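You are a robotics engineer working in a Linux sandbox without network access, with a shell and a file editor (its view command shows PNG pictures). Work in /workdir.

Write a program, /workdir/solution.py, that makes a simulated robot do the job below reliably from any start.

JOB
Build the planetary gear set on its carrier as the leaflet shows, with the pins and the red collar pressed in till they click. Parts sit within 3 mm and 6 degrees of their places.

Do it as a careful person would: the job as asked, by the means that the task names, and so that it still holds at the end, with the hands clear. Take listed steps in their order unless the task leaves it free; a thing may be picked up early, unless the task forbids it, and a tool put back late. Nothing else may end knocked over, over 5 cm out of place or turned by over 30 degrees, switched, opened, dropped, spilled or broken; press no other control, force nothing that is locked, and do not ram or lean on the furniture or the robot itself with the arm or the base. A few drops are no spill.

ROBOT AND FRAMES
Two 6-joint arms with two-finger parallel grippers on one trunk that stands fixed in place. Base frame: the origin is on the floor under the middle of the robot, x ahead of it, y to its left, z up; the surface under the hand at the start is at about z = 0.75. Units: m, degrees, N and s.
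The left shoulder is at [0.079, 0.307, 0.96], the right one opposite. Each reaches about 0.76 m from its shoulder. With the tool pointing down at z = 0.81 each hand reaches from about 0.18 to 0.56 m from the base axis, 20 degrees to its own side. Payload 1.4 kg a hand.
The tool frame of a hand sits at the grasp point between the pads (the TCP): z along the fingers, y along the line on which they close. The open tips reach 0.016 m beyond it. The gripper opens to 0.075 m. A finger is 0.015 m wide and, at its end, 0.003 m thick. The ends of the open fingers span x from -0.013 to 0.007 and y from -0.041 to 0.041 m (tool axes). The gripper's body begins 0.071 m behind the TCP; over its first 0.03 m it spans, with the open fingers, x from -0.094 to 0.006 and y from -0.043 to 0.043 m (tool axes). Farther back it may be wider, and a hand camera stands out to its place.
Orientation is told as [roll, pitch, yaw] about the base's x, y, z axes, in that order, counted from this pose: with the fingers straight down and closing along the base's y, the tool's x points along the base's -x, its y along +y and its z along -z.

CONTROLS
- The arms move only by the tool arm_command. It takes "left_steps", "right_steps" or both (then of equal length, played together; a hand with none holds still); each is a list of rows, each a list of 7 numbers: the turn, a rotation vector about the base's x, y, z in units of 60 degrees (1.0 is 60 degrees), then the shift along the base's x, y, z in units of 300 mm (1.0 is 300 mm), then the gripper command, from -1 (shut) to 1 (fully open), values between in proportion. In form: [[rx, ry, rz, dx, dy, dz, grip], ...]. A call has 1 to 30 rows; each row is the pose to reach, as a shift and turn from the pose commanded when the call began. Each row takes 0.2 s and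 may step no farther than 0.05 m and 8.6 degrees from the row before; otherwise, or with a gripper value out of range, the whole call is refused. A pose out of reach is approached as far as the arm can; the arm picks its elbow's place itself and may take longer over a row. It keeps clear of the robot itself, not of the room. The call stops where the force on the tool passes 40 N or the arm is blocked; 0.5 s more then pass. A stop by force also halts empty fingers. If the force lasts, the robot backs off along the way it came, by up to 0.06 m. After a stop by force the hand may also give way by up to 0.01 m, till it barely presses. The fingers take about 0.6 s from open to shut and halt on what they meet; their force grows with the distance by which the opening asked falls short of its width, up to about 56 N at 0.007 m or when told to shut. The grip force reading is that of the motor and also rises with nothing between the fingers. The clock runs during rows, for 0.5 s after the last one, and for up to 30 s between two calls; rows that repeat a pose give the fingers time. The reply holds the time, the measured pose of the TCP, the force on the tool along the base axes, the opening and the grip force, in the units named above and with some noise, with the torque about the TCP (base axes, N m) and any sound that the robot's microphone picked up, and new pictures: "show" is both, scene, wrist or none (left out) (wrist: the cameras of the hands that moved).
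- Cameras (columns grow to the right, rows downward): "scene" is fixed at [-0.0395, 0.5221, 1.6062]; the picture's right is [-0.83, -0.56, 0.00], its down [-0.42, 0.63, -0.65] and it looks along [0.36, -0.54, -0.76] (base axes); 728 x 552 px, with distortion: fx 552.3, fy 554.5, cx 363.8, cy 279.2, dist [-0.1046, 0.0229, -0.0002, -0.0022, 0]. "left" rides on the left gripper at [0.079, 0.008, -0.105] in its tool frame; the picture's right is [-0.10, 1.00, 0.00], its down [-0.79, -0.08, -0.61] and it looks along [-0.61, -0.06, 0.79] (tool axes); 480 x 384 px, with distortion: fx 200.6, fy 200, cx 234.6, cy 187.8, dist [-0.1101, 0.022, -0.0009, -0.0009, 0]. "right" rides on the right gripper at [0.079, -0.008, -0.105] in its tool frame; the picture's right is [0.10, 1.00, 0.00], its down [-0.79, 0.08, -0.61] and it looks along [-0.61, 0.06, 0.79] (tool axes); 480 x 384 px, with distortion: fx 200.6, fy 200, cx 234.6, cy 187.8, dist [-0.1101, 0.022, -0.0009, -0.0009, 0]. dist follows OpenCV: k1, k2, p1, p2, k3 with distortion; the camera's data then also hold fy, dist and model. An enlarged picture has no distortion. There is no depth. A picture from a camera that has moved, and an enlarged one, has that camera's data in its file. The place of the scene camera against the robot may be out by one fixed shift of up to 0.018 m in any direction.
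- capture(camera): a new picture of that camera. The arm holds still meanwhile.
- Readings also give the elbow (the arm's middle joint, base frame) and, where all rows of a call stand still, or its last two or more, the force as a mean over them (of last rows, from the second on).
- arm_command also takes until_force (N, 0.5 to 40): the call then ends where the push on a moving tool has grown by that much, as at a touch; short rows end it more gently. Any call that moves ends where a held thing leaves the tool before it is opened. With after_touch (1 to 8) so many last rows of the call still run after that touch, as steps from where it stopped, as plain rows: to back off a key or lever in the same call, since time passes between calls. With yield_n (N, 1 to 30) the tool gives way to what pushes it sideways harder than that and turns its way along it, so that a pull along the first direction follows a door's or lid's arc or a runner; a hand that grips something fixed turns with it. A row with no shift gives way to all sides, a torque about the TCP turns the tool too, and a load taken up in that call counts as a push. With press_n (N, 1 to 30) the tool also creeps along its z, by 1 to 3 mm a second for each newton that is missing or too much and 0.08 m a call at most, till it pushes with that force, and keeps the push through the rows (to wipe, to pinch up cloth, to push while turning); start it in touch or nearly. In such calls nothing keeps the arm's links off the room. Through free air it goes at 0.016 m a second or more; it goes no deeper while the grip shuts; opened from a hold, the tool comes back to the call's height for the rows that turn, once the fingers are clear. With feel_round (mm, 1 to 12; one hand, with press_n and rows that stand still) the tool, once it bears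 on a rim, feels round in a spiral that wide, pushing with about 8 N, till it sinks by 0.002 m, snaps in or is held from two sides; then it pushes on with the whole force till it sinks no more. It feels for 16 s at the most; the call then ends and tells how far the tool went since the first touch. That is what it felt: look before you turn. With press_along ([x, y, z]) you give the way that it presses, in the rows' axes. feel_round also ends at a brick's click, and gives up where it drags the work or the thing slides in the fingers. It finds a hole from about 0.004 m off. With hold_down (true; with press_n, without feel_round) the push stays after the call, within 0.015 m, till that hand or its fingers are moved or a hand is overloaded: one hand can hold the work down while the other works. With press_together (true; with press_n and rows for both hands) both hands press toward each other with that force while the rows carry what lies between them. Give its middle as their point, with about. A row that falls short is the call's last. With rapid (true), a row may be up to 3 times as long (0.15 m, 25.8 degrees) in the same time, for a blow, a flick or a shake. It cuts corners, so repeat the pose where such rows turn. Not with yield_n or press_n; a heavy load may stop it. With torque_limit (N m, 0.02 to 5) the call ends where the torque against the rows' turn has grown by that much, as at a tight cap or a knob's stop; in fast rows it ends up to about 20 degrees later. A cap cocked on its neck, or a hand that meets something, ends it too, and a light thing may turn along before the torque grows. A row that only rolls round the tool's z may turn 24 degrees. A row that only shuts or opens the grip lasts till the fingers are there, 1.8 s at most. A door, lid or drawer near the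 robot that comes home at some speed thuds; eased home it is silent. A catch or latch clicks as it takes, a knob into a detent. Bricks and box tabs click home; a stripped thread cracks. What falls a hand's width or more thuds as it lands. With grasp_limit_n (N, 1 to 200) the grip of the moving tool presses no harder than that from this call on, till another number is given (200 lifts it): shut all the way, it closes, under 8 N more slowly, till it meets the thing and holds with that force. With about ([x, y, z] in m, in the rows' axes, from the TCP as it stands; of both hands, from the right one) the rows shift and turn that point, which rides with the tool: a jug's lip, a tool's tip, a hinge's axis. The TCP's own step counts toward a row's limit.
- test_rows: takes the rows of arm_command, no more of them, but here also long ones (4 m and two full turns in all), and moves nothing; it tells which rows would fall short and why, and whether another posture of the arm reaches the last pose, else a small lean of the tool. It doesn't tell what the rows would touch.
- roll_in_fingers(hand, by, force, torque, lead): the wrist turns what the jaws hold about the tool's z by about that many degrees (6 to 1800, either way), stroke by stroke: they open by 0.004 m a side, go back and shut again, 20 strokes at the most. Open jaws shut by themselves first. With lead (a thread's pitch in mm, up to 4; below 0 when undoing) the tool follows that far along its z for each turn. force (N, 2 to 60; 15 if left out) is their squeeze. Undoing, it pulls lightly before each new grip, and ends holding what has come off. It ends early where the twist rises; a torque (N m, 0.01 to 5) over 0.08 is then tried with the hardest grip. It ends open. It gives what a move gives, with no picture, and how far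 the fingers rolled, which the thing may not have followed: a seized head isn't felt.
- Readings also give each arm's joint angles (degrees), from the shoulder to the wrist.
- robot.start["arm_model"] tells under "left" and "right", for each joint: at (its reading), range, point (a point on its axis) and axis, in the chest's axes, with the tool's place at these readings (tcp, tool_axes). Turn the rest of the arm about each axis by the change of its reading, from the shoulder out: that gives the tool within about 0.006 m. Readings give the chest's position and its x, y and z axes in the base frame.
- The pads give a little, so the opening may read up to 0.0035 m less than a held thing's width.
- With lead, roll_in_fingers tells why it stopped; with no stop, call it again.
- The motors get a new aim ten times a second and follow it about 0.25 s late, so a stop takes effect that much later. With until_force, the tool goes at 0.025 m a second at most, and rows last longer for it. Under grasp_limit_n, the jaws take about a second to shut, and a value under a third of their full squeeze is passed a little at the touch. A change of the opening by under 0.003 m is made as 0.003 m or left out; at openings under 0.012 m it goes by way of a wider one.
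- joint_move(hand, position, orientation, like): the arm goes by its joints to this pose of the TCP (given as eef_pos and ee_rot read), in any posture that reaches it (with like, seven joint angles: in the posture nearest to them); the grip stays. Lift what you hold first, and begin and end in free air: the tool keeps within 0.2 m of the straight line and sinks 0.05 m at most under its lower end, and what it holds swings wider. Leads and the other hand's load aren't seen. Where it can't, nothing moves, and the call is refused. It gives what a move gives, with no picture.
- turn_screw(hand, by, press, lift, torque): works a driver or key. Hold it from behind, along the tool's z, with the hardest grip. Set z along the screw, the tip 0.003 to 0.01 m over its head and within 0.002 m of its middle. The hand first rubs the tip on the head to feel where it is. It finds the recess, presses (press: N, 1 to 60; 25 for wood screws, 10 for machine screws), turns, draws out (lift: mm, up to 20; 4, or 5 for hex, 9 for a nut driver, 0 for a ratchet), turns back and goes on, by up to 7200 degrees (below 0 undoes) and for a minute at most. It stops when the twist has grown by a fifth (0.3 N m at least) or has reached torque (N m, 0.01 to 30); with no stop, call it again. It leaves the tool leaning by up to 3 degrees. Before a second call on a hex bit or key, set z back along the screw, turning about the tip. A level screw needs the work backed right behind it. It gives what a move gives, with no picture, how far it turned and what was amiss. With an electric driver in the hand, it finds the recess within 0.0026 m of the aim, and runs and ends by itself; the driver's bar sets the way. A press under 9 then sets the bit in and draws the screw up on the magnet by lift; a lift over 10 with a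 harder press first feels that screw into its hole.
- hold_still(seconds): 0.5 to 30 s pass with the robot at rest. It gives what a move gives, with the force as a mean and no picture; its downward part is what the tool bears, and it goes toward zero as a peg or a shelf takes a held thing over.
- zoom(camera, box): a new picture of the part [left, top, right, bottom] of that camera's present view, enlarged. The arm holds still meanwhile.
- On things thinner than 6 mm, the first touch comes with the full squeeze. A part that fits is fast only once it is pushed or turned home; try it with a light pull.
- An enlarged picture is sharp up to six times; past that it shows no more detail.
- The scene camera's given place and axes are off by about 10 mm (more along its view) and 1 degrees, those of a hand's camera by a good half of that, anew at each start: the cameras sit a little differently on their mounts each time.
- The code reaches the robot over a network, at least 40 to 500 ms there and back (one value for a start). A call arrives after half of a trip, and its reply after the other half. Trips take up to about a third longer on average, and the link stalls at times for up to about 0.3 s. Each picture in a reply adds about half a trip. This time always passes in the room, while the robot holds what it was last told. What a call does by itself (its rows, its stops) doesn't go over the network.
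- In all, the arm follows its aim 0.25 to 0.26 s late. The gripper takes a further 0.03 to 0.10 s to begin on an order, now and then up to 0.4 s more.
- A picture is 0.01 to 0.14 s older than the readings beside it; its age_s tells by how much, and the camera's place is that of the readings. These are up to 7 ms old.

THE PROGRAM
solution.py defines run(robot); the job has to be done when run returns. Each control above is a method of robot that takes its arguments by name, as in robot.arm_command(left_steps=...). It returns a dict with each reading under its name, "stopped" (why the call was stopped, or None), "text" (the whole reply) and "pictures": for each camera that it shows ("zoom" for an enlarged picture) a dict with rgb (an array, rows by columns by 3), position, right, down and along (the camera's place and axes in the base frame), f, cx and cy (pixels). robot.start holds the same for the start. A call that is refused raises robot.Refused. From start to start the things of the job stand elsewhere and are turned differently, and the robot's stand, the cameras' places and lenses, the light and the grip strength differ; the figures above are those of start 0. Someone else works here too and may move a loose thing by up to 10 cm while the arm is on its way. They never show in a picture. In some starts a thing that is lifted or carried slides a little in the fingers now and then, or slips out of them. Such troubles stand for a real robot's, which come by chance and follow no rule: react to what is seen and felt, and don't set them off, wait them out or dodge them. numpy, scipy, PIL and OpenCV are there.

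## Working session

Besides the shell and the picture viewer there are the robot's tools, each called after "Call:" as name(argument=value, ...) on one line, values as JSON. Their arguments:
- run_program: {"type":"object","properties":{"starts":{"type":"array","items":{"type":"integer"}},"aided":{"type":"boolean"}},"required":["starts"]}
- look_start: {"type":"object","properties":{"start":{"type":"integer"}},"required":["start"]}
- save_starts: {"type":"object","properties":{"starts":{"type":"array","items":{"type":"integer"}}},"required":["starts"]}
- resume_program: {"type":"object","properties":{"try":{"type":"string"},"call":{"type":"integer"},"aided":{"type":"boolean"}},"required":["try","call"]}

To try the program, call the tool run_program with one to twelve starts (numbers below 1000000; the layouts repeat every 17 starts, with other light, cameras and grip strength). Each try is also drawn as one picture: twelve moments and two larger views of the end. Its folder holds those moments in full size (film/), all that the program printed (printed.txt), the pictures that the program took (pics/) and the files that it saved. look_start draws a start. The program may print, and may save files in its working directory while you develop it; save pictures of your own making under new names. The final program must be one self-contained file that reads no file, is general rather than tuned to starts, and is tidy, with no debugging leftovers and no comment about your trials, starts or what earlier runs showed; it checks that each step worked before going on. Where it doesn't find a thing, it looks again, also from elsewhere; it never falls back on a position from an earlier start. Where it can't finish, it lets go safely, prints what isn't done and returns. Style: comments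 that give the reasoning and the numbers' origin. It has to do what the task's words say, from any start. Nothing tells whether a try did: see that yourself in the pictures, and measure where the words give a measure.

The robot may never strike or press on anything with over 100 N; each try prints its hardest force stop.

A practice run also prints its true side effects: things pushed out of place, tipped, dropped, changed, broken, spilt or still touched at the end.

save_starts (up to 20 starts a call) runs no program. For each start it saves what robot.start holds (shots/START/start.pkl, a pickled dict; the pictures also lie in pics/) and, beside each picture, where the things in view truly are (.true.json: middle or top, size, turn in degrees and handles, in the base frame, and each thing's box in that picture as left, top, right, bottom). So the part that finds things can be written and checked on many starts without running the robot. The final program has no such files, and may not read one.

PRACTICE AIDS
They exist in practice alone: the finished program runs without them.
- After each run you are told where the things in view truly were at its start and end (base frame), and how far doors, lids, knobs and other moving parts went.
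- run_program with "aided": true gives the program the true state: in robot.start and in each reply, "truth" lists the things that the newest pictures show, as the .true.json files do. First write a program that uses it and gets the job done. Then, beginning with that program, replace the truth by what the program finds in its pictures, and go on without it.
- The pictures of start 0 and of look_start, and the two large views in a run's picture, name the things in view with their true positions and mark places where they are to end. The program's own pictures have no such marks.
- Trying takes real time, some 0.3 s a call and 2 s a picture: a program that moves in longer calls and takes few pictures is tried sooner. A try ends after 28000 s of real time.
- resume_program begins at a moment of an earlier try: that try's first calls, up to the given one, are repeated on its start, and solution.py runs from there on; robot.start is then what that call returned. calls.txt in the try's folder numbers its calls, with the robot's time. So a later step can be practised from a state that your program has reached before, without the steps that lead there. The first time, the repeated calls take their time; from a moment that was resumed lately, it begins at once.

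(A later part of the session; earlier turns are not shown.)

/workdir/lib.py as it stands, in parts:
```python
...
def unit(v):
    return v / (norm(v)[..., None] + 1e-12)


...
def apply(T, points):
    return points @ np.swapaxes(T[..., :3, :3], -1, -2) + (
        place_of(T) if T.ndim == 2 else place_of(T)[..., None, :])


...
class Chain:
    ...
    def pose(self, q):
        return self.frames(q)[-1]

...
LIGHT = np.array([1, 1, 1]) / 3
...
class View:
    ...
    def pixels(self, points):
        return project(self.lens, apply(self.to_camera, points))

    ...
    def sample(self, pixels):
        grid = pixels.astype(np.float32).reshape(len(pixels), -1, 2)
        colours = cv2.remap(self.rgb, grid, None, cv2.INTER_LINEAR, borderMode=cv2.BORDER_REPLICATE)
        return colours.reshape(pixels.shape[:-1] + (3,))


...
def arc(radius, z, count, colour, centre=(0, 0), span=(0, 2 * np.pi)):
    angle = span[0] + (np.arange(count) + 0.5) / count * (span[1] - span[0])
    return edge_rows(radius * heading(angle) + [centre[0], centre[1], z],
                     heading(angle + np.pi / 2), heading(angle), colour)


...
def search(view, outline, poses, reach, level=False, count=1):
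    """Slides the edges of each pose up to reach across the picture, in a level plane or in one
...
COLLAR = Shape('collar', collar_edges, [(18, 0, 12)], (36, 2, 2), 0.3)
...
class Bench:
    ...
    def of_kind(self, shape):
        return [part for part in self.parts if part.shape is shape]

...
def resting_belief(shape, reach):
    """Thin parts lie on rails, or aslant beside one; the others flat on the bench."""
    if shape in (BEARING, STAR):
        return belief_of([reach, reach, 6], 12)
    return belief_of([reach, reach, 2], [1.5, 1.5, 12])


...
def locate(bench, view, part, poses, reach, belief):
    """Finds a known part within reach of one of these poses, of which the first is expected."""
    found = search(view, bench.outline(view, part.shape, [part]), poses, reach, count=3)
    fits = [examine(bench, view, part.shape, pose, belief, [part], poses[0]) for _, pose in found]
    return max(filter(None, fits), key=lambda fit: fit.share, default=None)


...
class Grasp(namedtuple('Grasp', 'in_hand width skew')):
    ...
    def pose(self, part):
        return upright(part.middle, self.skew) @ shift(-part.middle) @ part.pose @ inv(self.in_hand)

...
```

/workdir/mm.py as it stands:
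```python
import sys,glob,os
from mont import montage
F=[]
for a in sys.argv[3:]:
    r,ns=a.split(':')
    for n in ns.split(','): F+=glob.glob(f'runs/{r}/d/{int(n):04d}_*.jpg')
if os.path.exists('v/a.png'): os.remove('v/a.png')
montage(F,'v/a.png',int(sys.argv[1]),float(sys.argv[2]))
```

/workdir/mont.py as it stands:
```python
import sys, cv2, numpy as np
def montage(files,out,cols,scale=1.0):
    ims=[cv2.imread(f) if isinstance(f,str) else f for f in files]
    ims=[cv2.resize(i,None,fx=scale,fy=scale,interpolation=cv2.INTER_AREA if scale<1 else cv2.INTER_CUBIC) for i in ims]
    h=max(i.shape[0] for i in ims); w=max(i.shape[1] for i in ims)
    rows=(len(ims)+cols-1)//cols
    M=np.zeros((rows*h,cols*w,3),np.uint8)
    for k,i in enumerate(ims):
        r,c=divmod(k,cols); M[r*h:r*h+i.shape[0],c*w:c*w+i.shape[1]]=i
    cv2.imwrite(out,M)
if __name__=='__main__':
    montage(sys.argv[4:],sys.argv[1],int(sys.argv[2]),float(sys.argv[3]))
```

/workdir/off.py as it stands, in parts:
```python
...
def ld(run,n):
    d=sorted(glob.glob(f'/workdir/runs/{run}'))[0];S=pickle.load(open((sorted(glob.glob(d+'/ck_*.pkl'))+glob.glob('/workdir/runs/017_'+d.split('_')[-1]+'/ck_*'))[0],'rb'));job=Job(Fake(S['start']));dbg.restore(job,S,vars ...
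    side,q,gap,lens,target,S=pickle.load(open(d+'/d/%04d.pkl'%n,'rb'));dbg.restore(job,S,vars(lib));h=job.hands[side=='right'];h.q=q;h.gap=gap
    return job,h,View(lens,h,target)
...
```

Call:
run_program(starts=[103,104,106,108,110,112,113,115], aided=true)

```text
start 103: the program ran to its end; ended at 2894 s after 1688 calls; force stops 0; side effects: none; picture: runs/041_start103/film.png
truly, at the start (base frame, m): needle thrust bearing middle [0.305, -0.088, 0.764], turned -90.0 degrees; centre gear middle [0.261, -0.297, 0.761], turned -122.0 degrees; planet pinion middle [0.415, 0.178, 0.76], turned -129.0 degrees; planet pinion middle [0.263, 0.158, 0.76], turned 96.0 degrees; planet pinion middle [0.563, -0.144, 0.76], turned 84.0 degrees; planet pinion middle [0.445, 0.292, 0.76], turned 93.0 degrees; ring gear middle [0.425, -0.255, 0.76], turned -23.0 degrees; star plate middle [0.305, 0.006, 0.764], turned -45.0 degrees; pinion pin middle [0.465, 0.18, 0.756], turned 103.0 degrees; pinion pin middle [0.53, 0.213, 0.756], turned -56.0 degrees; pinion pin middle [0.496, 0.362, 0.756], turned 61.0 degrees; pinion pin middle [0.441, 0.227, 0.756], turned 174.0 degrees; lock collar middle [0.302, -0.227, 0.756], turned 151.0 degrees; bore plug middle [0.31, 0.456, 0.76], turned -90.0 degrees; bore plug middle [0.31, 0.404, 0.76], turned -90.0 degrees; bore plug middle [0.31, 0.508, 0.76], turned -90.0 degrees
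truly, at the end (base frame, m): 
CRASH
Not in place: collar (1)

start 104: the program ran to its end; ended at 1794 s after 1025 calls; force stops 0; side effects: none; picture: runs/041_start104/film.png
truly, at the start (base frame, m): needle thrust bearing middle [0.305, -0.138, 0.764], turned -90.0 degrees; centre gear middle [0.273, -0.297, 0.761], turned 166.0 degrees; planet pinion middle [0.261, 0.188, 0.76], turned -136.0 degrees; planet pinion middle [0.442, 0.167, 0.76], turned -75.0 degrees; planet pinion middle [0.526, 0.183, 0.76], turned -105.0 degrees; planet pinion middle [0.514, 0.064, 0.76], turned -178.0 degrees; ring gear middle [0.443, -0.306, 0.76], turned -23.0 degrees; star plate middle [0.305, -0.044, 0.764], turned -45.0 degrees; pinion pin middle [0.403, 0.028, 0.756], turned -136.0 degrees; pinion pin middle [0.394, -0.137, 0.756], turned 13.0 degrees; pinion pin middle [0.396, 0.077, 0.756], turned -47.0 degrees; pinion pin middle [0.466, 0.062, 0.756], turned 90.0 degrees; lock collar middle [0.298, -0.401, 0.756], turned -169.0 degrees; bore plug middle [0.31, 0.354, 0.76], turned -90.0 degrees; bore plug middle [0.31, 0.406, 0.76], turned -90.0 degrees; bore plug middle [0.31, 0.458, 0.76], turned -90.0 degrees
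truly, at the end (base frame, m): needle thrust bearing middle [0.46, -0.08, 0.784], turned -89.0 degrees; centre gear middle [0.46, -0.08, 0.797], turned -151.0 degrees; planet pinion middle [0.495, -0.08, 0.792], turned -100.0 degrees; planet pinion middle [0.459, -0.045, 0.792], turned -157.0 degrees; planet pinion middle [0.425, -0.081, 0.792], turned -95.0 degrees; planet pinion middle [0.46, -0.115, 0.792], turned -127.0 degrees; ring gear middle [0.459, -0.081, 0.792], turned 61.0 degrees; star plate middle [0.46, -0.08, 0.804], turned -90.0 degrees; pinion pin middle [0.46, -0.045, 0.792], turned -173.0 degrees; pinion pin middle [0.46, -0.115, 0.792], turned 85.0 degrees; pinion pin middle [0.495, -0.08, 0.792], turned -87.0 degrees; pinion pin middle [0.425, -0.081, 0.792], turned -137.0 degrees; lock collar middle [0.46, -0.08, 0.814], turned -96.0 degrees; bore plug middle [0.31, 0.406, 0.76], turned -90.0 degrees; bore plug middle [0.31, 0.458, 0.76], turned -90.0 degrees; bore plug middle [0.31, 0.354, 0.76], turned -90.0 degrees
The gear set is built.

start 106: the program ran to its end; ended at 3852 s after 1635 calls; force stops 0; side effects: planet star is still touched; picture: runs/041_start106/film.png
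truly, at the start (base frame, m): needle thrust bearing middle [0.345, 0.012, 0.764], turned -89.0 degrees; centre gear middle [0.348, -0.1, 0.761], turned 60.0 degrees; planet pinion middle [0.667, 0.331, 0.76], turned 5.0 degrees; planet pinion middle [0.497, 0.393, 0.76], turned -19.0 degrees; planet pinion middle [0.515, 0.179, 0.76], turned -156.0 degrees; planet pinion middle [0.506, 0.242, 0.76], turned 31.0 degrees; ring gear middle [0.482, -0.155, 0.76], turned 2.0 degrees; star plate middle [0.355, 0.106, 0.764], turned -45.0 degrees; pinion pin middle [0.546, 0.327, 0.756], turned -6.0 degrees; pinion pin middle [0.441, 0.196, 0.756], turned 169.0 degrees; pinion pin middle [0.315, 0.24, 0.756], turned 144.0 degrees; pinion pin middle [0.503, 0.451, 0.756], turned 104.0 degrees; lock collar middle [0.37, -0.207, 0.756], turned -96.0 degrees; planet carrier middle [0.51, 0.07, 0.786], turned -90.0 degrees; bore plug middle [0.36, 0.504, 0.76], turned -90.0 degrees; bore plug middle [0.36, 0.556, 0.76], turned -90.0 degrees
truly, at the end (base frame, m): needle thrust bearing middle [0.51, 0.07, 0.784], turned 49.0 degrees; centre gear middle [0.51, 0.07, 0.797], turned 44.0 degrees; planet pinion middle [0.509, 0.035, 0.792], turned 28.0 degrees; planet pinion middle [0.475, 0.07, 0.792], turned -30.0 degrees; planet pinion middle [0.545, 0.069, 0.792], turned -150.0 degrees; planet pinion middle [0.511, 0.105, 0.792], turned -59.0 degrees; ring gear middle [0.51, 0.07, 0.792], turned -10.0 degrees; star plate middle [0.271, 0.432, 0.952], turned -17.0 degrees; pinion pin middle [0.545, 0.07, 0.792], turned 89.0 degrees; pinion pin middle [0.475, 0.07, 0.792], turned 59.0 degrees; pinion pin middle [0.51, 0.035, 0.792], turned 60.0 degrees; pinion pin middle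 [0.51, 0.105, 0.792], turned 84.0 degrees; lock collar middle [0.37, -0.207, 0.756], turned -96.0 degrees; bore plug middle [0.36, 0.504, 0.76], turned -90.0 degrees; bore plug middle [0.36, 0.556, 0.76], turned -90.0 degrees; bore plug middle [0.36, 0.608, 0.76], turned -90.0 degrees
Stopped: a star plate cannot be found
Not in place: star plate (1), collar (1)

start 108: the program ran to its end; ended at 3892 s after 2280 calls; force stops 0; side effects: none; picture: runs/041_start108/film.png
truly, at the start (base frame, m): needle thrust bearing middle [0.345, -0.041, 0.764], turned -85.0 degrees; centre gear middle [0.32, -0.289, 0.761], turned -179.0 degrees; planet pinion middle [0.324, 0.39, 0.76], turned 81.0 degrees; planet pinion middle [0.48, 0.175, 0.76], turned 30.0 degrees; planet pinion middle [0.301, 0.293, 0.76], turned -120.0 degrees; planet pinion middle [0.478, 0.329, 0.76], turned -138.0 degrees; ring gear middle [0.458, -0.213, 0.76], turned -76.0 degrees; star plate middle [0.355, 0.056, 0.764], turned -45.0 degrees; pinion pin middle [0.637, 0.305, 0.756], turned 80.0 degrees; pinion pin middle [0.586, 0.337, 0.756], turned 52.0 degrees; pinion pin middle [0.541, 0.195, 0.756], turned -37.0 degrees; pinion pin middle [0.554, -0.094, 0.756], turned 75.0 degrees; lock collar middle [0.317, -0.154, 0.756], turned -90.0 degrees; bore plug middle [0.36, 0.454, 0.76], turned -90.0 degrees; bore plug middle [0.36, 0.506, 0.76], turned -90.0 degrees; bore plug middle [0.36, 0.558, 0.76], turned -90.0 degrees
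truly, at the end (base frame, m): needle thrust bearing middle [0.51, 0.02, 0.784], turned 178.0 degrees; centre gear middle [0.51, 0.02, 0.797], turned -114.0 degrees; planet pinion middle [0.51, 0.055, 0.792], turned -29.0 degrees; planet pinion middle [0.545, 0.02, 0.792], turned 90.0 degrees; planet pinion middle [0.51, -0.015, 0.792], turned 0.0 degrees; planet pinion middle [0.475, 0.021, 0.792], turned -151.0 degrees; ring gear middle [0.51, 0.02, 0.792], turned -64.0 degrees; star plate middle [0.51, 0.02, 0.804], turned -90.0 degrees; pinion pin middle [0.545, 0.02, 0.792], turned 153.0 degrees; pinion pin middle [0.51, 0.055, 0.792], turned 118.0 degrees; pinion pin middle [0.475, 0.021, 0.792], turned 90.0 degrees; pinion pin middle [0.509, -0.015, 0.793], turned -26.0 degrees; lock collar middle [0.463, -0.098, 0.756], turned 177.0 degrees; bore plug middle [0.36, 0.454, 0.76], turned -90.0 degrees; bore plug middle [0.36, 0.506, 0.76], turned -90.0 degrees; bore plug middle [0.36, 0.558, 0.76], turned -90.0 degrees
CRASH
Not in place: collar (1)

start 110: the program ran to its end; ended at 1997 s after 1053 calls; force stops 0; side effects: none; picture: runs/041_start110/film.png
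truly, at the start (base frame, m): needle thrust bearing middle [0.355, -0.088, 0.764], turned -90.0 degrees; centre gear middle [0.324, -0.208, 0.761], turned 134.0 degrees; planet pinion middle [0.526, -0.162, 0.76], turned 96.0 degrees; planet pinion middle [0.564, 0.301, 0.76], turned 146.0 degrees; planet pinion middle [0.484, 0.182, 0.76], turned 86.0 degrees; planet pinion middle [0.49, 0.259, 0.76], turned 127.0 degrees; ring gear middle [0.488, -0.28, 0.76], turned -148.0 degrees; star plate middle [0.355, 0.006, 0.764], turned -45.0 degrees; pinion pin middle [0.598, 0.114, 0.756], turned -122.0 degrees; pinion pin middle [0.407, 0.133, 0.756], turned -94.0 degrees; pinion pin middle [0.449, -0.144, 0.756], turned -1.0 degrees; pinion pin middle [0.609, -0.08, 0.756], turned 112.0 degrees; lock collar middle [0.307, -0.348, 0.756], turned 174.0 degrees; planet carrier middle [0.51, -0.03, 0.786], turned -90.0 degrees; bore plug middle [0.36, 0.404, 0.76], turned -90.0 degrees; bore plug middle [0.36, 0.456, 0.76], turned -90.0 degrees
truly, at the end (base frame, m): needle thrust bearing middle [0.511, -0.029, 0.784], turned -169.0 degrees; centre gear middle [0.51, -0.029, 0.797], turned 95.0 degrees; planet pinion middle [0.317, -0.32, 0.767], turned 66.0 degrees; planet pinion middle [0.51, -0.065, 0.792], turned 22.0 degrees; planet pinion middle [0.475, -0.03, 0.792], turned 85.0 degrees; planet pinion middle [0.511, 0.006, 0.792], turned -5.0 degrees; ring gear middle [0.488, -0.28, 0.76], turned -148.0 degrees; star plate middle [0.355, 0.006, 0.764], turned -45.0 degrees; pinion pin middle [0.475, -0.03, 0.792], turned 73.0 degrees; pinion pin middle [0.511, 0.006, 0.792], turned 54.0 degrees; pinion pin middle [0.51, -0.065, 0.792], turned 132.0 degrees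; pinion pin middle [0.545, -0.03, 0.792], turned 121.0 degrees; lock collar middle [0.306, -0.35, 0.756], turned 174.0 degrees; bore plug middle [0.36, 0.404, 0.76], turned -90.0 degrees; bore plug middle [0.36, 0.456, 0.76], turned -90.0 degrees; bore plug middle [0.36, 0.508, 0.76], turned -90.0 degrees
CRASH
Not in place: pinion (1), ring gear (1), star plate (1), collar (1)

start 112: the program ran to its end; ended at 2479 s after 1120 calls; force stops 0; side effects: none; picture: runs/041_start112/film.png
truly, at the start (base frame, m): needle thrust bearing middle [0.305, -0.088, 0.764], turned -90.0 degrees; centre gear middle [0.262, -0.231, 0.761], turned 138.0 degrees; planet pinion middle [0.526, 0.227, 0.76], turned 90.0 degrees; planet pinion middle [0.432, 0.198, 0.76], turned -92.0 degrees; planet pinion middle [0.451, -0.172, 0.76], turned -66.0 degrees; planet pinion middle [0.492, 0.308, 0.76], turned -169.0 degrees; ring gear middle [0.371, -0.284, 0.76], turned -93.0 degrees; star plate middle [0.305, 0.006, 0.764], turned -45.0 degrees; pinion pin middle [0.436, 0.333, 0.756], turned -138.0 degrees; pinion pin middle [0.25, 0.117, 0.756], turned 10.0 degrees; pinion pin middle [0.369, 0.188, 0.756], turned 77.0 degrees; pinion pin middle [0.271, 0.201, 0.756], turned -172.0 degrees; lock collar middle [0.278, -0.151, 0.756], turned 125.0 degrees; planet carrier middle [0.46, -0.03, 0.786], turned -90.0 degrees; bore plug middle [0.31, 0.404, 0.76], turned -90.0 degrees; bore plug middle [0.31, 0.456, 0.76], turned -90.0 degrees
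truly, at the end (base frame, m): needle thrust bearing middle [0.461, -0.03, 0.784], turned -59.0 degrees; centre gear middle [0.46, -0.03, 0.797], turned -93.0 degrees; planet pinion middle [0.425, -0.029, 0.792], turned 91.0 degrees; planet pinion middle [0.495, -0.03, 0.792], turned 32.0 degrees; planet pinion middle [0.46, -0.065, 0.792], turned 4.0 degrees; planet pinion middle [0.46, 0.005, 0.792], turned 93.0 degrees; ring gear middle [0.44, -0.001, 0.795], turned -86.0 degrees; star plate middle [0.305, 0.006, 0.764], turned -45.0 degrees; pinion pin middle [0.425, -0.03, 0.792], turned 74.0 degrees; pinion pin middle [0.46, -0.065, 0.792], turned -124.0 degrees; pinion pin middle [0.495, -0.03, 0.792], turned 82.0 degrees; pinion pin middle [0.46, 0.005, 0.792], turned 44.0 degrees; lock collar middle [0.278, -0.151, 0.756], turned 125.0 degrees; bore plug middle [0.31, 0.404, 0.76], turned -90.0 degrees; bore plug middle [0.31, 0.456, 0.76], turned -90.0 degrees; bore plug middle [0.31, 0.508, 0.76], turned -90.0 degrees
CRASH
Not in place: ring gear (1), star plate (1), collar (1)

start 113: the program ran to its end; ended at 2384 s after 1188 calls; force stops 0; side effects: none; picture: runs/041_start113/film.png
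truly, at the start (base frame, m): needle thrust bearing middle [0.305, -0.088, 0.764], turned -90.0 degrees; centre gear middle [0.49, -0.207, 0.761], turned -8.0 degrees; planet pinion middle [0.386, 0.259, 0.76], turned 162.0 degrees; planet pinion middle [0.609, 0.287, 0.76], turned -110.0 degrees; planet pinion middle [0.351, 0.327, 0.76], turned 72.0 degrees; planet pinion middle [0.249, 0.168, 0.76], turned -99.0 degrees; ring gear middle [0.455, -0.33, 0.76], turned -43.0 degrees; star plate middle [0.305, 0.006, 0.764], turned -45.0 degrees; pinion pin middle [0.449, 0.089, 0.756], turned 58.0 degrees; pinion pin middle [0.535, 0.078, 0.756], turned 169.0 degrees; pinion pin middle [0.442, 0.158, 0.756], turned 116.0 degrees; pinion pin middle [0.554, -0.08, 0.756], turned -60.0 degrees; lock collar middle [0.309, -0.32, 0.756], turned 63.0 degrees; planet carrier middle [0.46, -0.03, 0.786], turned -90.0 degrees; bore plug middle [0.31, 0.404, 0.76], turned -90.0 degrees; bore plug middle [0.31, 0.456, 0.76], turned -90.0 degrees
truly, at the end (base frame, m): needle thrust bearing middle [0.461, -0.03, 0.784], turned 33.0 degrees; centre gear middle [0.46, -0.029, 0.797], turned -129.0 degrees; planet pinion middle [0.425, -0.03, 0.792], turned 175.0 degrees; planet pinion middle [0.46, 0.005, 0.792], turned 145.0 degrees; planet pinion middle [0.495, -0.029, 0.792], turned 52.0 degrees; planet pinion middle [0.461, -0.065, 0.792], turned -129.0 degrees; ring gear middle [0.46, -0.03, 0.792], turned 7.0 degrees; star plate middle [0.461, -0.03, 0.804], turned -89.0 degrees; pinion pin middle [0.46, 0.005, 0.792], turned 125.0 degrees; pinion pin middle [0.425, -0.03, 0.792], turned 125.0 degrees; pinion pin middle [0.495, -0.029, 0.792], turned 79.0 degrees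; pinion pin middle [0.461, -0.065, 0.792], turned -121.0 degrees; lock collar middle [0.46, -0.03, 0.814], turned 83.0 degrees; bore plug middle [0.31, 0.456, 0.76], turned -90.0 degrees; bore plug middle [0.31, 0.404, 0.76], turned -90.0 degrees; bore plug middle [0.31, 0.508, 0.76], turned -90.0 degrees
The gear set is built.

start 115: the program ran to its end; ended at 2538 s after 1126 calls; force stops 0; side effects: none; picture: runs/041_start115/film.png
truly, at the start (base frame, m): needle thrust bearing middle [0.304, -0.048, 0.764], turned -86.0 degrees; centre gear middle [0.289, -0.23, 0.761], turned -78.0 degrees; planet pinion middle [0.386, 0.365, 0.76], turned 65.0 degrees; planet pinion middle [0.259, 0.327, 0.76], turned -87.0 degrees; planet pinion middle [0.45, 0.165, 0.76], turned 80.0 degrees; planet pinion middle [0.265, 0.264, 0.76], turned 178.0 degrees; ring gear middle [0.485, -0.223, 0.76], turned -159.0 degrees; star plate middle [0.305, 0.056, 0.764], turned -45.0 degrees; pinion pin middle [0.247, 0.165, 0.756], turned -65.0 degrees; pinion pin middle [0.525, 0.223, 0.756], turned -95.0 degrees; pinion pin middle [0.473, 0.309, 0.756], turned 45.0 degrees; pinion pin middle [0.548, 0.183, 0.756], turned 176.0 degrees; lock collar middle [0.52, -0.089, 0.756], turned 104.0 degrees; planet carrier middle [0.46, 0.02, 0.786], turned -90.0 degrees; bore plug middle [0.31, 0.454, 0.76], turned -90.0 degrees; bore plug middle [0.31, 0.506, 0.76], turned -90.0 degrees
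truly, at the end (base frame, m): needle thrust bearing middle [0.46, 0.02, 0.784], turned -134.0 degrees; centre gear middle [0.46, 0.02, 0.797], turned -63.0 degrees; planet pinion middle [0.49, 1.336, 0.767], turned -82.0 degrees; planet pinion middle [0.46, 0.055, 0.792], turned -153.0 degrees; planet pinion middle [0.495, 0.02, 0.792], turned 146.0 degrees; planet pinion middle [0.425, 0.02, 0.792], turned 171.0 degrees; ring gear middle [0.485, -0.223, 0.76], turned -159.0 degrees; star plate middle [0.305, 0.056, 0.764], turned -45.0 degrees; pinion pin middle [0.46, 0.055, 0.792], turned -114.0 degrees; pinion pin middle [0.495, 0.02, 0.792], turned 34.0 degrees; pinion pin middle [0.46, -0.015, 0.792], turned -30.0 degrees; pinion pin middle [0.425, 0.02, 0.792], turned 77.0 degrees; lock collar middle [0.52, -0.089, 0.756], turned 104.0 degrees; bore plug middle [0.31, 0.454, 0.76], turned -90.0 degrees; bore plug middle [0.31, 0.506, 0.76], turned -90.0 degrees; bore plug middle [0.31, 0.558, 0.76], turned -90.0 degrees
CRASH
Not in place: pinion (1), ring gear (1), star plate (1), collar (1)
```

```bash
cd /workdir && for r in 103 104 106; do echo == $r; grep -E "TROUBLE|FOUND|DROP|TUMBLE|hub|INSERT|PICK" runs/041_start$r/log.txt | awk '/TUMBLE|DROP/{f=1} f' | grep -vE "INSERT pinion" | cut -c1-128 | sed 's/planet //; s/TROUBLE/!/' | head -44; done
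```

```text
== 103
 628 TUMBLE centre flip
 630 hub 0.73 -1.00
 630 TUMBLED centre centre gear [261.0 -297.0 761.0] yaw -122.0 tilt 0
 630 ! harness
 633 FOUND centre gear [260.8 -296.8 761.5] centre gear [261.0 -297.0 761.0] yaw -122.0 tilt 0
 635 hub 0.72 1.00
 637 PICK right centre gear [259.2 -290.0 771.5 -65.0 14.5 -0.7] 0.00
 655 INSERT centre gear [0.0 0.0 4.0]
 690 PICK left pinion [434.4 294.8 774.2 2.7 19.8 0.4] 0.00
 742 PICK left pinion [396.4 184.6 774.3 -7.8 20.2 0.3] 0.00
 796 PICK right pinion [556.2 -147.6 774.8 24.5 25.0 0.1] 0.00
 845 TUMBLE pinion lie
 851 PICK left pinion [262.3 157.9 775.0 6.2 -15.2 -0.2] 0.00
 885 TUMBLED pinion pinion [482.0 103.0 767.0] yaw -14.0 tilt 90
 885 ! harness
 888 FOUND pinion [483.8 105.0 767.6] pinion [482.0 103.0 767.0] yaw -14.0 tilt 90
 892 PICK left pinion [486.0 116.1 767.3 -104.0 52.0 -0.0] 0.00
 927 PICK left pinion [453.5 104.0 773.9 -21.7 25.0 -0.1] 0.00
 980 PICK right ring gear [403.9 -205.8 772.4 8.5 26.1 -0.0] 0.00
 998 INSERT ring gear [0.0 0.0 0.0]
1025 PICK left star plate [305.5 9.5 779.0 -90.1 20.5 -0.1] 0.00
1044 INSERT star plate [0.0 0.0 21.0]
1065 TUMBLE collar lie
1074 PICK right collar [304.5 -229.6 768.7 -61.1 -34.6 -0.1] 0.00
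1109 TUMBLED collar lock collar [420.0 107.0 768.0] yaw -87.0 tilt 90
1109 ! harness
1114 FOUND collar [419.3 109.4 767.2] lock collar [420.0 107.0 768.0] yaw -87.0 tilt 90
1118 PICK left collar [420.8 109.1 762.5 2.2 -8.0 -0.0] 0.00
1154 PICK left collar [475.1 105.6 766.8 -54.1 15.9 1.8] 0.00
1173 INSERT collar [0.0 0.0 26.0]
1192 INSERT collar [0.0 0.0 26.0]
1212 INSERT collar [0.0 0.0 26.0]
1232 INSERT collar [0.0 0.0 26.0]
1252 INSERT collar [0.0 0.0 26.0]
1269 ! the collar does not go in
1289 PICK left collar [454.9 104.2 768.9 -34.1 19.9 -0.1] 0.00
1307 INSERT collar [0.0 0.0 26.0]
1326 INSERT collar [0.0 0.0 26.0]
1346 INSERT collar [0.0 0.0 26.0]
1365 INSERT collar [0.0 0.0 26.0]
1385 INSERT collar [0.0 0.0 26.0]
1402 ! the collar does not go in
1421 PICK left collar [455.4 102.4 768.8 -24.8 20.0 -0.0] 0.00
1439 INSERT collar [0.0 0.0 26.0]
== 104
 510 TUMBLE centre lie
 514 hub 0.69 -1.00
 516 PICK right centre gear [274.5 -297.9 770.8 -2.6 4.4 -0.4] 0.00
 534 INSERT centre gear [-0.0 0.0 4.0]
 574 PICK left pinion [523.8 188.0 773.5 -15.3 25.0 0.4] 0.00
 626 PICK left pinion [440.5 171.7 774.5 -15.6 25.1 0.2] 0.00
 681 PICK right pinion [513.6 60.3 777.3 31.3 30.0 -0.4] 0.00
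 730 TUMBLE pinion lie
 736 PICK left pinion [267.2 188.5 775.0 -15.5 -15.1 0.4] 0.00
 771 TUMBLED pinion pinion [517.0 42.0 767.0] yaw 165.0 tilt 90
 771 ! harness
 775 FOUND pinion [525.6 43.7 767.8] pinion [517.0 42.0 767.0] yaw 165.0 tilt 90
 779 PICK left pinion [528.6 56.0 768.2 -105.3 52.0 0.0] 0.00
 817 PICK right pinion [416.1 34.8 774.7 52.9 20.1 0.3] 0.00
 872 PICK right ring gear [427.1 -356.3 772.7 -9.2 19.7 0.0] 0.00
 892 INSERT ring gear [-0.0 0.0 0.0]
 917 PICK right star plate [312.9 -45.5 780.8 90.1 20.5 0.5] 0.00
 935 INSERT star plate [-0.0 0.0 21.0]
 936 DROP star 6.22
 939 ! the star plate slipped out of the fingers
 948 FOUND on carrier star plate [471.7 -73.9 810.9] 0.29 False star plate [464.0 -74.0 812.0] yaw -88.0 tilt 0
 952 PICK right star plate [468.5 -76.9 826.3 47.5 25.0 0.4] 0.00
 971 INSERT star plate [-0.0 0.0 21.0]
 972 DROP star 1.42
 975 ! the star plate slipped out of the fingers
 978 FOUND on carrier star plate [467.9 -79.9 805.5] 0.00 True star plate [460.0 -80.0 804.0] yaw -90.0 tilt 0
 982 PICK right collar [300.2 -398.9 769.1 -44.6 20.1 0.1] 0.00
1000 INSERT collar [-0.0 0.0 26.0]
== 106
 585 TUMBLE centre flip
 588 ! the centre gear is not where it was
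 591 FOUND centre gear [404.0 -82.2 760.7] centre gear [410.0 -80.0 761.0] yaw 56.0 tilt 0
 591 TUMBLED centre centre gear [410.0 -80.0 761.0] yaw 56.0 tilt 0
 591 ! harness
 593 FOUND centre gear [406.1 -82.2 761.2] centre gear [410.0 -80.0 761.0] yaw 56.0 tilt 0
 596 hub 0.52 1.00
 598 PICK left centre gear [403.7 -78.5 771.6 -45.6 15.1 -0.4] 0.00
 616 INSERT centre gear [-0.0 0.0 4.0]
 647 PICK left pinion [488.2 391.2 774.7 10.5 20.2 0.3] 0.00
 699 PICK left pinion [495.7 242.2 774.0 0.5 20.0 0.4] 0.00
 752 PICK left pinion [504.4 179.4 774.2 -6.7 25.4 0.1] 0.00
 800 TUMBLE pinion lie
 804 PICK left pinion [652.2 329.9 770.6 3.8 54.6 0.3] 0.00
 847 ! something is in the way of the pinion
 877 TUMBLED pinion pinion [541.0 469.0 767.0] yaw 0.0 tilt 90
 877 ! harness
 880 FOUND pinion [539.0 470.5 767.8] pinion [541.0 469.0 767.0] yaw 0.0 tilt 90
 884 PICK left pinion [539.6 466.7 770.6 89.8 13.0 0.0] 0.00
 921 PICK right pinion [540.9 -62.9 778.3 0.4 23.1 -3.2] 0.00
 923 ! the pinion does not show between the fingers
 928 PICK right pinion [545.2 -71.4 777.3 59.4 26.1 7.2] 0.00
1005 PICK right ring gear [436.6 -122.4 772.7 33.1 30.0 0.2] 0.00
1023 INSERT ring gear [-0.0 0.0 0.0]
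1024 DROP ring 16.36
1027 ! the ring gear slipped out of the fingers
1037 FOUND on carrier ring gear [502.1 51.2 794.0] 11.74 False ring gear [495.0 56.0 806.0] yaw -14.0 tilt 19
1039 ! the ring gear is not where it was
1053 FOUND on carrier ring gear [492.4 54.2 808.2] 18.24 False ring gear [495.0 56.0 806.0] yaw -14.0 tilt 19
1057 PICK left ring gear [467.3 100.4 823.5 11.7 35.1 9.2] 0.00
1075 INSERT ring gear [-0.0 0.0 0.0]
1103 PICK left star plate [348.2 104.8 778.4 -0.5 24.6 -0.2] 0.00
1118 ! the fingers missed the star plate
1121 ! the star plate is not where it was
1211 ! a star plate cannot be found
1279 ! a star plate cannot be found
1349 ! a star plate cannot be found
1420 ! a star plate cannot be found
1494 ! a star plate cannot be found
1567 ! a star plate cannot be found
1634 ! a star plate cannot be found
```

```bash
cd /workdir && awk '$1>=1099 && $1<=1123' runs/041_start106/log.txt | cut -c1-150; ls runs/041_start106/d | awk -F_ '$1>=1100 && $1<=1126' | grep jpg | tr '\n' ' '; ls runs/041_start103/d | awk -F_ '$1>=1109 && $1<=1160' | grep jpg | tr '\n' ' '
```

```text
1099 carrier 0.84 107 [0.0 0.4 -0.9 0.0 0.0 -0.5]
1099 SEATED 0.82 [9.6 -0.4 9.6 -0.3 9.6 -0.2 2.8 5.1 4.0 6.9 3.7 7.1] ring gear [510.0 70.0 792.0] yaw -10.0 tilt 0
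1099 options [0.6 1.0]
1100    travel left [0.7 -3.1 2.3 -0.0 -1.1 0.2] [0.4 -0.7 0.6]
1101 spot star plate [9.2 8.4] [-0.8 1.3 -0.7 0.2 0.0 -0.1] [353.1 103.4 764.3] star plate [355.0 106.0 764.0] yaw -45.0 tilt 0
1101 options [-1.4 1.0]
1103 PICK left star plate [348.2 104.8 778.4 -0.5 24.6 -0.2] 0.00
1104    travel left [-1.1 0.1 -1.5 -0.1 0.0 0.0] [1.6 -0.4 -0.6]
1105 spot star plate [7.7] [0.5 -1.8 3.6 -0.2 0.1 0.2] [352.3 104.7 763.5] star plate [355.0 106.0 764.0] yaw -45.0 tilt 0
1106    sink 36.00 [-2.3 1.8 -2.0 0.1 0.0 0.1] [-0.2 0.2 -1.0] 58.30
1107    sink 27 [-0.2 -0.5 2.5 -0.1 -0.2 0.1] [-1.7 1.7 0.5] 58.30
1108    sink 20 [2.2 -2.1 2.0 -0.3 -0.5 0.2] [-0.1 -0.3 0.1] 58.30
1109    sink 15 [0.7 -1.3 0.6 -0.3 -0.4 0.1] [0.5 0.0 0.9] 58.30
1110    sink 12 [0.1 -0.6 0.8 -0.3 -0.5 0.2] [-0.1 1.0 0.8] 58.30
1111 spot star plate [6.8] [0.1 0.7 -0.3 -0.0 0.0 0.2] [352.9 102.9 767.1] star plate [355.0 106.0 764.0] yaw -45.0 tilt 0
1112    sink 9 [-0.5 -0.9 -0.4 -0.2 -0.5 -0.1] [0.5 -0.1 0.1] 58.30
1113    sink 6 [-0.6 -0.9 0.6 -0.2 -0.5 -0.2] [-0.1 -0.2 1.0] 58.30
1114    sink 4 [-1.2 1.2 -1.5 0.0 -0.2 -0.1] [-1.4 0.5 0.7] 58.30
1115    sink 2 [-1.4 1.4 -0.5 0.1 -0.1 -0.1] [-1.3 0.8 1.0] 58.30
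1116    sink 0 [-0.4 0.7 0.8 0.1 -0.1 -0.1] [-0.5 0.7 -1.1] 58.30
1117 gripped 0.00 [1.2 0.5 0.7 0.2 -0.4 0.0]
1118 TROUBLE the fingers missed the star plate
1119 options [1.0 1.2]
1120    travel left [-2.0 -1.9 -0.9 0.7 -0.6 -0.6] [1.5 0.3 -1.2]
1121 spot star plate [0.0 0.0] None [352.9 103.6 766.9] star plate [380.0 132.0 821.0] yaw -5.0 tilt 34
1121 TROUBLE the star plate is not where it was
1123    travel left [-0.3 1.3 -6.1 0.9 0.2 -0.2] [-0.9 -0.9 -1.9]
1101_spot.jpg 1105_spot.jpg 1111_spot.jpg 1121_spot.jpg 1124_hunt.jpg 1114_hunt.jpg 1116_spot.jpg 1120_spot.jpg 1126_spot.jpg 1136_carry.jpg 1152_spot.jpg 1157_spot.jpg 
```

```bash
cd /workdir && python3 mm.py 4 0.55 041_start106:1101,1105,1111,1121,1124 041_start103:1116,1152,1157
```

```text
(no output)
```

View /workdir/v/a.png

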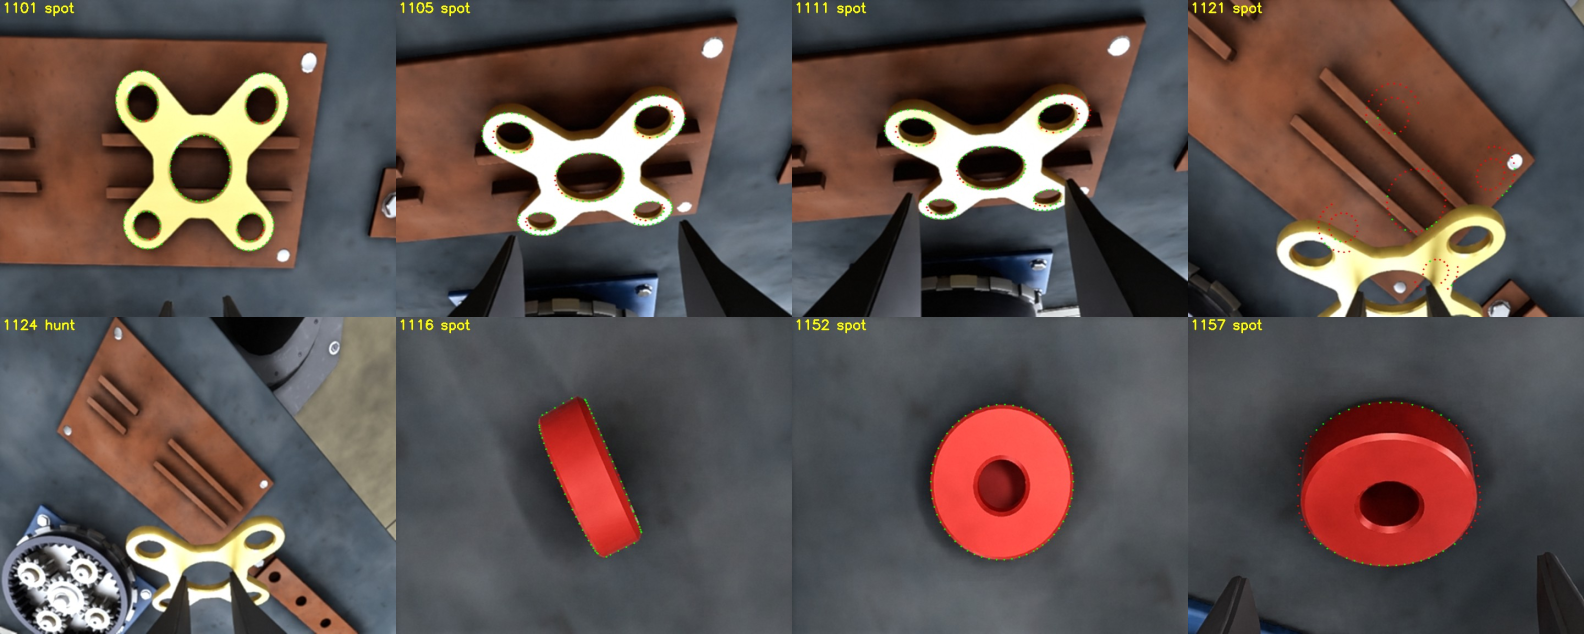

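```bash
cd /workdir && cat > o55.py <<'E'
import glob,re,numpy as np
for kind in ('star plate','bearing'):
  R=[]
  for f in sorted(glob.glob('runs/03[5-9]*/log.txt')+glob.glob('runs/04*/log.txt')):
    L=open(f).read().split('\n')
    for i,l in enumerate(L):
        if re.search(r'PICK \w+ '+kind,l):
            p=list(map(float,re.findall(r'-?\d+\.\d+',l)));sp=[];g=None;rg=0;tr=''
            for m in L[i+1:i+40]:
                if ' spot ' in m: sp.append(m)
                if ' gripped' in m: g=list(map(float,re.findall(r'-?\d+\.\d+',m)))
                if 'regripped' in m: rg+=1
                if 'lifted' in m or 'TROUBLE' in m: tr=m[5:35] if 'TROUBLE' in m else '';break
            if g and len(sp)==2:
                v=re.findall(r'\[([^\]]*)\]',sp[1])
                try: d=np.array(v[1].split(),float);z0=float(v[2].split()[2]);zt=float(v[3].split()[2])
                except Exception: continue
                if zt<768: R.append((z0+d[2]-zt,g[3],g[0],rg,p[3],p[4],f.split('/')[1],tr))
  R.sort();print(kind,len(R),np.percentile([r[0] for r in R],[0,10,50,90,100]).round(1),'regrips',sum(r[3]>0 for r in R))
  for r in R[:4]+R[-5:]: print('  dz %.1f lag %.1f gap %.1f re %d yaw %.0f lean %.0f %s %s'%r)
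E
python3 o55.py
```

```text
star plate 35 [0.6 1.1 2.2 3.2 3.7] regrips 0
  dz 0.6 lag 0.9 gap 41.5 re 0 yaw -1 lean 40 037_start20 
  dz 0.7 lag 0.7 gap 41.6 re 0 yaw -90 lean 21 036_start0 
  dz 1.1 lag -0.4 gap 41.6 re 0 yaw -0 lean 25 037_start9 
  dz 1.1 lag 0.9 gap 41.6 re 0 yaw -89 lean 21 039_start51 
  dz 3.1 lag 0.4 gap 41.8 re 0 yaw 0 lean 25 038_start42 
  dz 3.2 lag -0.1 gap 41.6 re 0 yaw 90 lean 25 038_start50 
  dz 3.3 lag 0.1 gap 41.6 re 0 yaw 91 lean 21 039_start65 
  dz 3.5 lag 0.1 gap 41.8 re 0 yaw 90 lean 21 038_start48 
  dz 3.7 lag -0.1 gap 41.8 re 0 yaw 90 lean 20 039_start82 
bearing 53 [-1.8 -0.3  1.2  2.1  3.4] regrips 2
  dz -1.8 lag 1.8 gap 31.3 re 0 yaw 75 lean 44 036_start3 
  dz -1.0 lag 1.2 gap 31.3 re 0 yaw -30 lean 26 038_start48 
  dz -0.9 lag 0.9 gap 31.0 re 0 yaw -105 lean 21 039_start65 
  dz -0.6 lag 1.3 gap 31.5 re 0 yaw -43 lean 40 037_start20 
  dz 2.2 lag 0.2 gap 31.2 re 0 yaw -82 lean 25 041_start112 
  dz 2.3 lag -0.4 gap 31.2 re 0 yaw 35 lean 6 039_start82 
  dz 2.6 lag 0.8 gap 30.9 re 0 yaw -38 lean 22 039_start67 
  dz 2.8 lag -0.0 gap 31.4 re 0 yaw -35 lean 6 039_start65 
  dz 3.4 lag -0.8 gap 31.4 re 0 yaw -83 lean 25 038_start35 
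```

```bash
cd /workdir && for r in 108 110 112 115; do echo == $r; grep -E "TROUBLE|FOUND|DROP|TUMBLE|PICK" runs/041_start$r/log.txt | awk '/TUMBLE|DROP/{f=1} f' | cut -c1-128 | sed 's/planet //; s/TROUBLE/!/' | grep -vE "PICK \w+ pin " | tail -19; done
```

```text
== 108
1481 PICK right collar [466.1 -120.8 764.8 105.4 16.0 0.0] 0.00
1516 PICK right collar [461.1 -104.7 764.5 105.2 16.0 0.0] 0.00
1551 PICK right collar [462.2 -104.8 764.7 105.4 16.0 0.0] 0.00
1586 PICK right collar [459.2 -100.6 764.5 104.9 19.0 -0.0] 0.00
1621 PICK right collar [460.8 -105.4 764.5 105.1 19.0 -0.0] 0.00
1656 PICK right collar [459.7 -100.0 764.8 106.3 16.0 -0.0] 0.00
1691 PICK right collar [459.6 -96.9 764.7 105.5 19.0 0.0] 0.00
1725 PICK right collar [459.1 -94.7 764.7 105.3 19.0 -0.0] 0.00
1760 PICK right collar [462.5 -105.3 764.3 105.3 16.0 0.0] 0.00
1792 ! the collar is not where it was
1795 FOUND collar [468.4 -128.3 767.4] lock collar [470.0 -125.0 768.0] yaw 102.0 tilt 90
1799 PICK right collar [468.4 -130.3 764.0 102.7 16.0 -0.0] 0.00
1841 PICK right collar [447.3 -101.4 763.1 45.1 52.0 0.0] 0.00
1878 PICK right collar [454.9 -104.3 768.3 28.2 24.9 0.1] 0.00
1994 ! the collar does not go in
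2014 PICK right collar [455.3 -103.2 768.8 18.7 24.9 0.2] 0.00
2128 ! the collar does not go in
2147 PICK right collar [454.4 -103.8 768.8 22.4 24.8 0.2] 0.00
2264 ! the collar does not go in
== 110
 795 FOUND pinion [487.4 -90.9 766.7] pinion [484.0 -69.0 799.0] yaw 11.0 tilt 90
 799 PICK left pinion [474.0 184.5 774.6 -4.7 25.1 0.7] 0.00
 818 DROP pinion 0.84
 821 ! the pinion slipped out of the fingers
 824 FOUND on carrier pinion [474.7 -30.4 792.0] 0.00 True pinion [475.0 -30.0 792.0] yaw 85.0 tilt 0
 830 PICK left pinion [553.7 302.9 774.5 -4.2 30.4 0.7] 0.00
 849 DROP pinion 17.30
 852 ! the pinion slipped out of the fingers
 883 FOUND pinion [441.3 209.2 760.0] pinion [441.0 208.0 760.0] yaw 12.0 tilt 0
 887 PICK left pinion [481.6 254.1 774.8 37.1 30.4 0.1] 0.00
 946 PICK right pinion [434.8 197.4 773.3 71.6 40.1 0.5] 0.00
1000 PICK right pinion [482.6 -99.1 765.0 69.9 43.0 -0.0] -0.35
1013 ! the fingers missed the pinion
1019 PICK right pinion [481.9 -95.0 764.9 70.0 43.0 0.0] -0.35
1025 ! the fingers could not get down to the pinion
1031 PICK right pinion [481.6 -95.7 762.8 69.9 40.0 0.0] -0.35
1036 ! the fingers could not get down to the pinion
1042 PICK right pinion [481.1 -97.1 761.3 69.7 52.0 0.0] -0.35
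1051 ! the fingers could not get down to the pinion
== 112
 681 PICK left pinion [488.1 310.0 774.4 10.9 20.2 -0.1] 0.00
 736 PICK right pinion [451.4 -177.1 774.3 24.5 20.2 -0.3] 0.00
 790 PICK left pinion [522.8 229.8 774.3 0.2 24.8 0.1] 0.00
 842 PICK left pinion [424.7 202.1 774.8 -0.6 25.0 0.1] 0.00
 859 ! the pinion slipped out of the fingers
 879 FOUND pinion [421.8 176.6 766.5] pinion [414.0 175.0 767.0] yaw 110.0 tilt 90
 883 PICK left pinion [425.1 180.4 763.6 20.4 -8.0 0.0] 0.00
 919 PICK left pinion [490.1 96.8 776.8 -56.5 23.5 0.7] 0.00
 972 PICK right ring gear [361.5 -236.6 769.0 1.7 24.6 -0.6] 0.00
 991 DROP ring 19.67
 994 ! the ring gear slipped out of the fingers
1085 FOUND ring gear [655.3 10.1 760.0] pinion [495.0 -30.0 792.0] yaw 32.0 tilt 180
1089 PICK right ring gear [602.6 19.5 764.8 65.8 56.6 -2.7] 0.00
1091 ! the ring gear does not show between the fingers
1098 PICK left ring gear [610.8 7.0 764.5 -71.2 46.5 7.6] 0.00
1101 ! the ring gear does not show between the fingers
1109 PICK right ring gear [613.3 25.9 768.1 62.2 52.0 -2.0] 0.00
1111 ! the ring gear does not show between the fingers
1119 ! the ring gear is not where it was
== 115
 679 DROP pinion 17.84
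 682 ! the pinion slipped out of the fingers
 700 FOUND pinion [360.1 140.1 760.3] pinion [352.0 143.0 760.0] yaw 110.0 tilt 0
 704 PICK left pinion [385.5 363.6 775.5 5.1 20.0 0.2] 0.00
 723 DROP pinion 23.23
 726 ! the pinion slipped out of the fingers
 742 FOUND on carrier pinion [460.5 16.2 797.8] 17.68 False centre gear [460.0 20.0 797.0] yaw -65.0 tilt 0
 746 PICK left pinion [353.1 146.2 780.7 -40.3 23.3 -2.8] 0.00
 798 PICK left pinion [259.6 329.6 775.1 -27.8 10.0 -0.0] 0.00
 850 PICK left pinion [266.7 261.4 775.0 -2.1 10.0 0.6] 0.00
 900 ! the pinion is not where it was
 989 ! a pinion cannot be found
1057 ! a pinion cannot be found
1125 ! a pinion cannot be found
```

```bash
cd /workdir && grep -E "PICK|CARRY|options|spot|held|touched" runs/041_start108/log.txt | awk '$1>=1510 && $1<=1590' | cut -c1-150; ls runs/041_start110/d | awk -F_ '$1>=775 && $1<=797' | grep jpg | tr '\n' ' '; ls runs/041_start112/d | awk -F_ '$1>=994 && $1<=1016' | grep jpg | tr '\n' ' '; grep "  top" runs/041_start112/log.txt | awk '$1>994 && $1<1020' | head -8
```

```text
1512 options []
1512 options [20.1 19.7]
1514 spot collar [10.0 9.2] [0.4 -2.0 -1.5 -0.0 0.2 0.3] [460.0 -100.0 767.9] lock collar [462.0 -100.0 768.0] yaw -75.0 tilt 90
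1514 options []
1514 options [20.9 18.4]
1516 PICK right collar [461.1 -104.7 764.5 105.2 16.0 0.0] 0.00
1518 spot collar [9.3] [-0.5 -0.1 0.4 0.0 -0.1 -0.2] [460.4 -102.0 766.5] lock collar [462.0 -100.0 768.0] yaw -75.0 tilt 90
1524 spot collar [7.8] [0.3 0.1 0.1 0.1 -0.4 -0.6] [459.9 -102.0 766.8] lock collar [462.0 -100.0 768.0] yaw -75.0 tilt 90
1532 CARRY 18.97 [460.9 -103.3 766.1 105.0 20.0 0.0]
1544 touched -1.19
1547 options []
1547 options [20.1 19.8]
1549 spot collar [9.9 9.1] [1.5 -2.2 -1.3 -0.0 0.1 0.0] [460.0 -100.0 767.9] lock collar [464.0 -100.0 768.0] yaw -74.0 tilt 90
1549 options []
1549 options [20.9 18.2]
1551 PICK right collar [462.2 -104.8 764.7 105.4 16.0 0.0] 0.00
1553 spot collar [9.4] [-0.1 0.0 0.2 -0.0 0.1 -0.2] [461.5 -102.2 766.6] lock collar [464.0 -100.0 768.0] yaw -74.0 tilt 90
1559 spot collar [7.3] [0.4 0.1 0.2 0.1 -0.5 -0.5] [461.4 -102.1 766.8] lock collar [464.0 -100.0 768.0] yaw -74.0 tilt 90
1567 CARRY 18.85 [460.7 -102.5 766.7 105.0 20.0 0.0]
1579 touched -1.78
1582 options []
1582 options [20.0 19.7]
1584 spot collar [9.9 9.1] [-1.6 2.5 -1.6 -0.0 0.2 -0.3] [460.0 -100.0 768.0] lock collar [461.0 -95.0 768.0] yaw -75.0 tilt 90
1584 options []
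1584 options [20.6 18.3]
1586 PICK right collar [459.2 -100.6 764.5 104.9 19.0 -0.0] 0.00
1588 spot collar [9.3] [0.3 0.2 0.7 0.2 -0.6 -0.4] [458.3 -97.4 766.4] lock collar [461.0 -95.0 768.0] yaw -75.0 tilt 90
0797_spot.jpg 0996_sight.jpg 0998_sight.jpg 1000_sight.jpg 1002_sight.jpg 1004_sight.jpg 1007_sight.jpg 1009_sight.jpg 1011_hunt.jpg 1015_hunt.jpg 1002    top 0.57 0.75 False [447.7 0.1 793.9] 26.95
1002    top 0.26 0.27 False [466.0 -26.1 793.5] 12.77
1002    top 0.20 0.31 False [451.7 -10.5 795.6] 20.90
1002    top 0.16 0.26 False [453.4 -9.5 801.0] 17.41
1004    top 0.55 0.76 False [447.9 -1.6 795.1] 15.45
1004    top 0.49 0.68 False [448.4 -3.0 794.6] 13.07
1004    top 0.47 0.65 False [448.7 -3.2 794.6] 11.85
1004    top 0.35 0.50 False [445.9 1.6 798.6] 29.59
```

```bash
cd /workdir && cat > o56.py <<'E'
from off import *
R=[]
for d in sorted(glob.glob('runs/03[7-9]*')+glob.glob('runs/04*')):
    L=open(d+'/log.txt').read()
    for n,t in re.findall(r'(\d+) spot collar \[[\d.]+ [\d.]+\].* tilt (\d+)',L):
        if 40<int(t)<140: continue
        job,h,v=ld(d.split('/')[1],int(n));b=job.bench;p=b.of_kind(COLLAR)[0]
        f=locate(b,v,p,[p.pose],14,resting_belief(COLLAR,8))
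        if not f: continue
        ring=lambda r:np.log(v.sample(v.pixels(apply(f.pose,arc(r,12*(f.pose[2,2]>0),32,LIGHT)[:,:3]))).mean(-1)+20)
        R.append((int(t),np.median(ring(4.5)-ring(10)),np.median(ring(3)-ring(10)),np.percentile(ring(4.5)-ring(10),25),unit(v.eye-p.middle)[2]))
R=np.array(R);A=R[R[:,0]<90];print(len(A),A.min(0),A.max(0));print(R[R[:,0]>90])
E
python3 o56.py;  ls runs/041_start110/d | grep sight | awk -F_ '$1>=700 && $1<=797' | tr '\n' ' ' | sed 's/_sight.jpg//g'; grep -E "DROP|TROUBLE|FOUND" runs/041_start110/log.txt | head -12 | cut -c1-120
```

```text
34 [ 0.   -0.02 -0.03 -0.06  0.94] [33.    0.02  0.02 -0.01  1.  ]
[[180.    -0.53  -0.62  -0.75   1.  ]
 [180.    -0.85  -0.66  -1.24   1.  ]
 [180.    -0.86  -0.66  -1.26   1.  ]
 [179.    -0.87  -0.67  -1.25   1.  ]
 [180.    -0.72  -0.49  -1.24   1.  ]
 [179.    -0.73  -0.49  -1.23   1.  ]
 [179.    -0.72  -0.51  -1.25   1.  ]]
0703 0706 0708 0711 0713 0716 0718  625 TROUBLE harness
 628 FOUND centre gear [321.9 -209.0 761.6] centre gear [324.0 -208.0 761.0] yaw 134.0 tilt 0
 698 DROP pinion 22.38
 701 TROUBLE the pinion slipped out of the fingers
 795 FOUND pinion [487.4 -90.9 766.7] planet pinion [484.0 -69.0 799.0] yaw 11.0 tilt 90
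 818 DROP pinion 0.84
 821 TROUBLE the pinion slipped out of the fingers
 824 FOUND on carrier pinion [474.7 -30.4 792.0] 0.00 True planet pinion [475.0 -30.0 792.0] yaw 85.0 tilt 0
 849 DROP pinion 17.30
 852 TROUBLE the pinion slipped out of the fingers
 883 FOUND pinion [441.3 209.2 760.0] planet pinion [441.0 208.0 760.0] yaw 12.0 tilt 0
1013 TROUBLE the fingers missed the pinion
```

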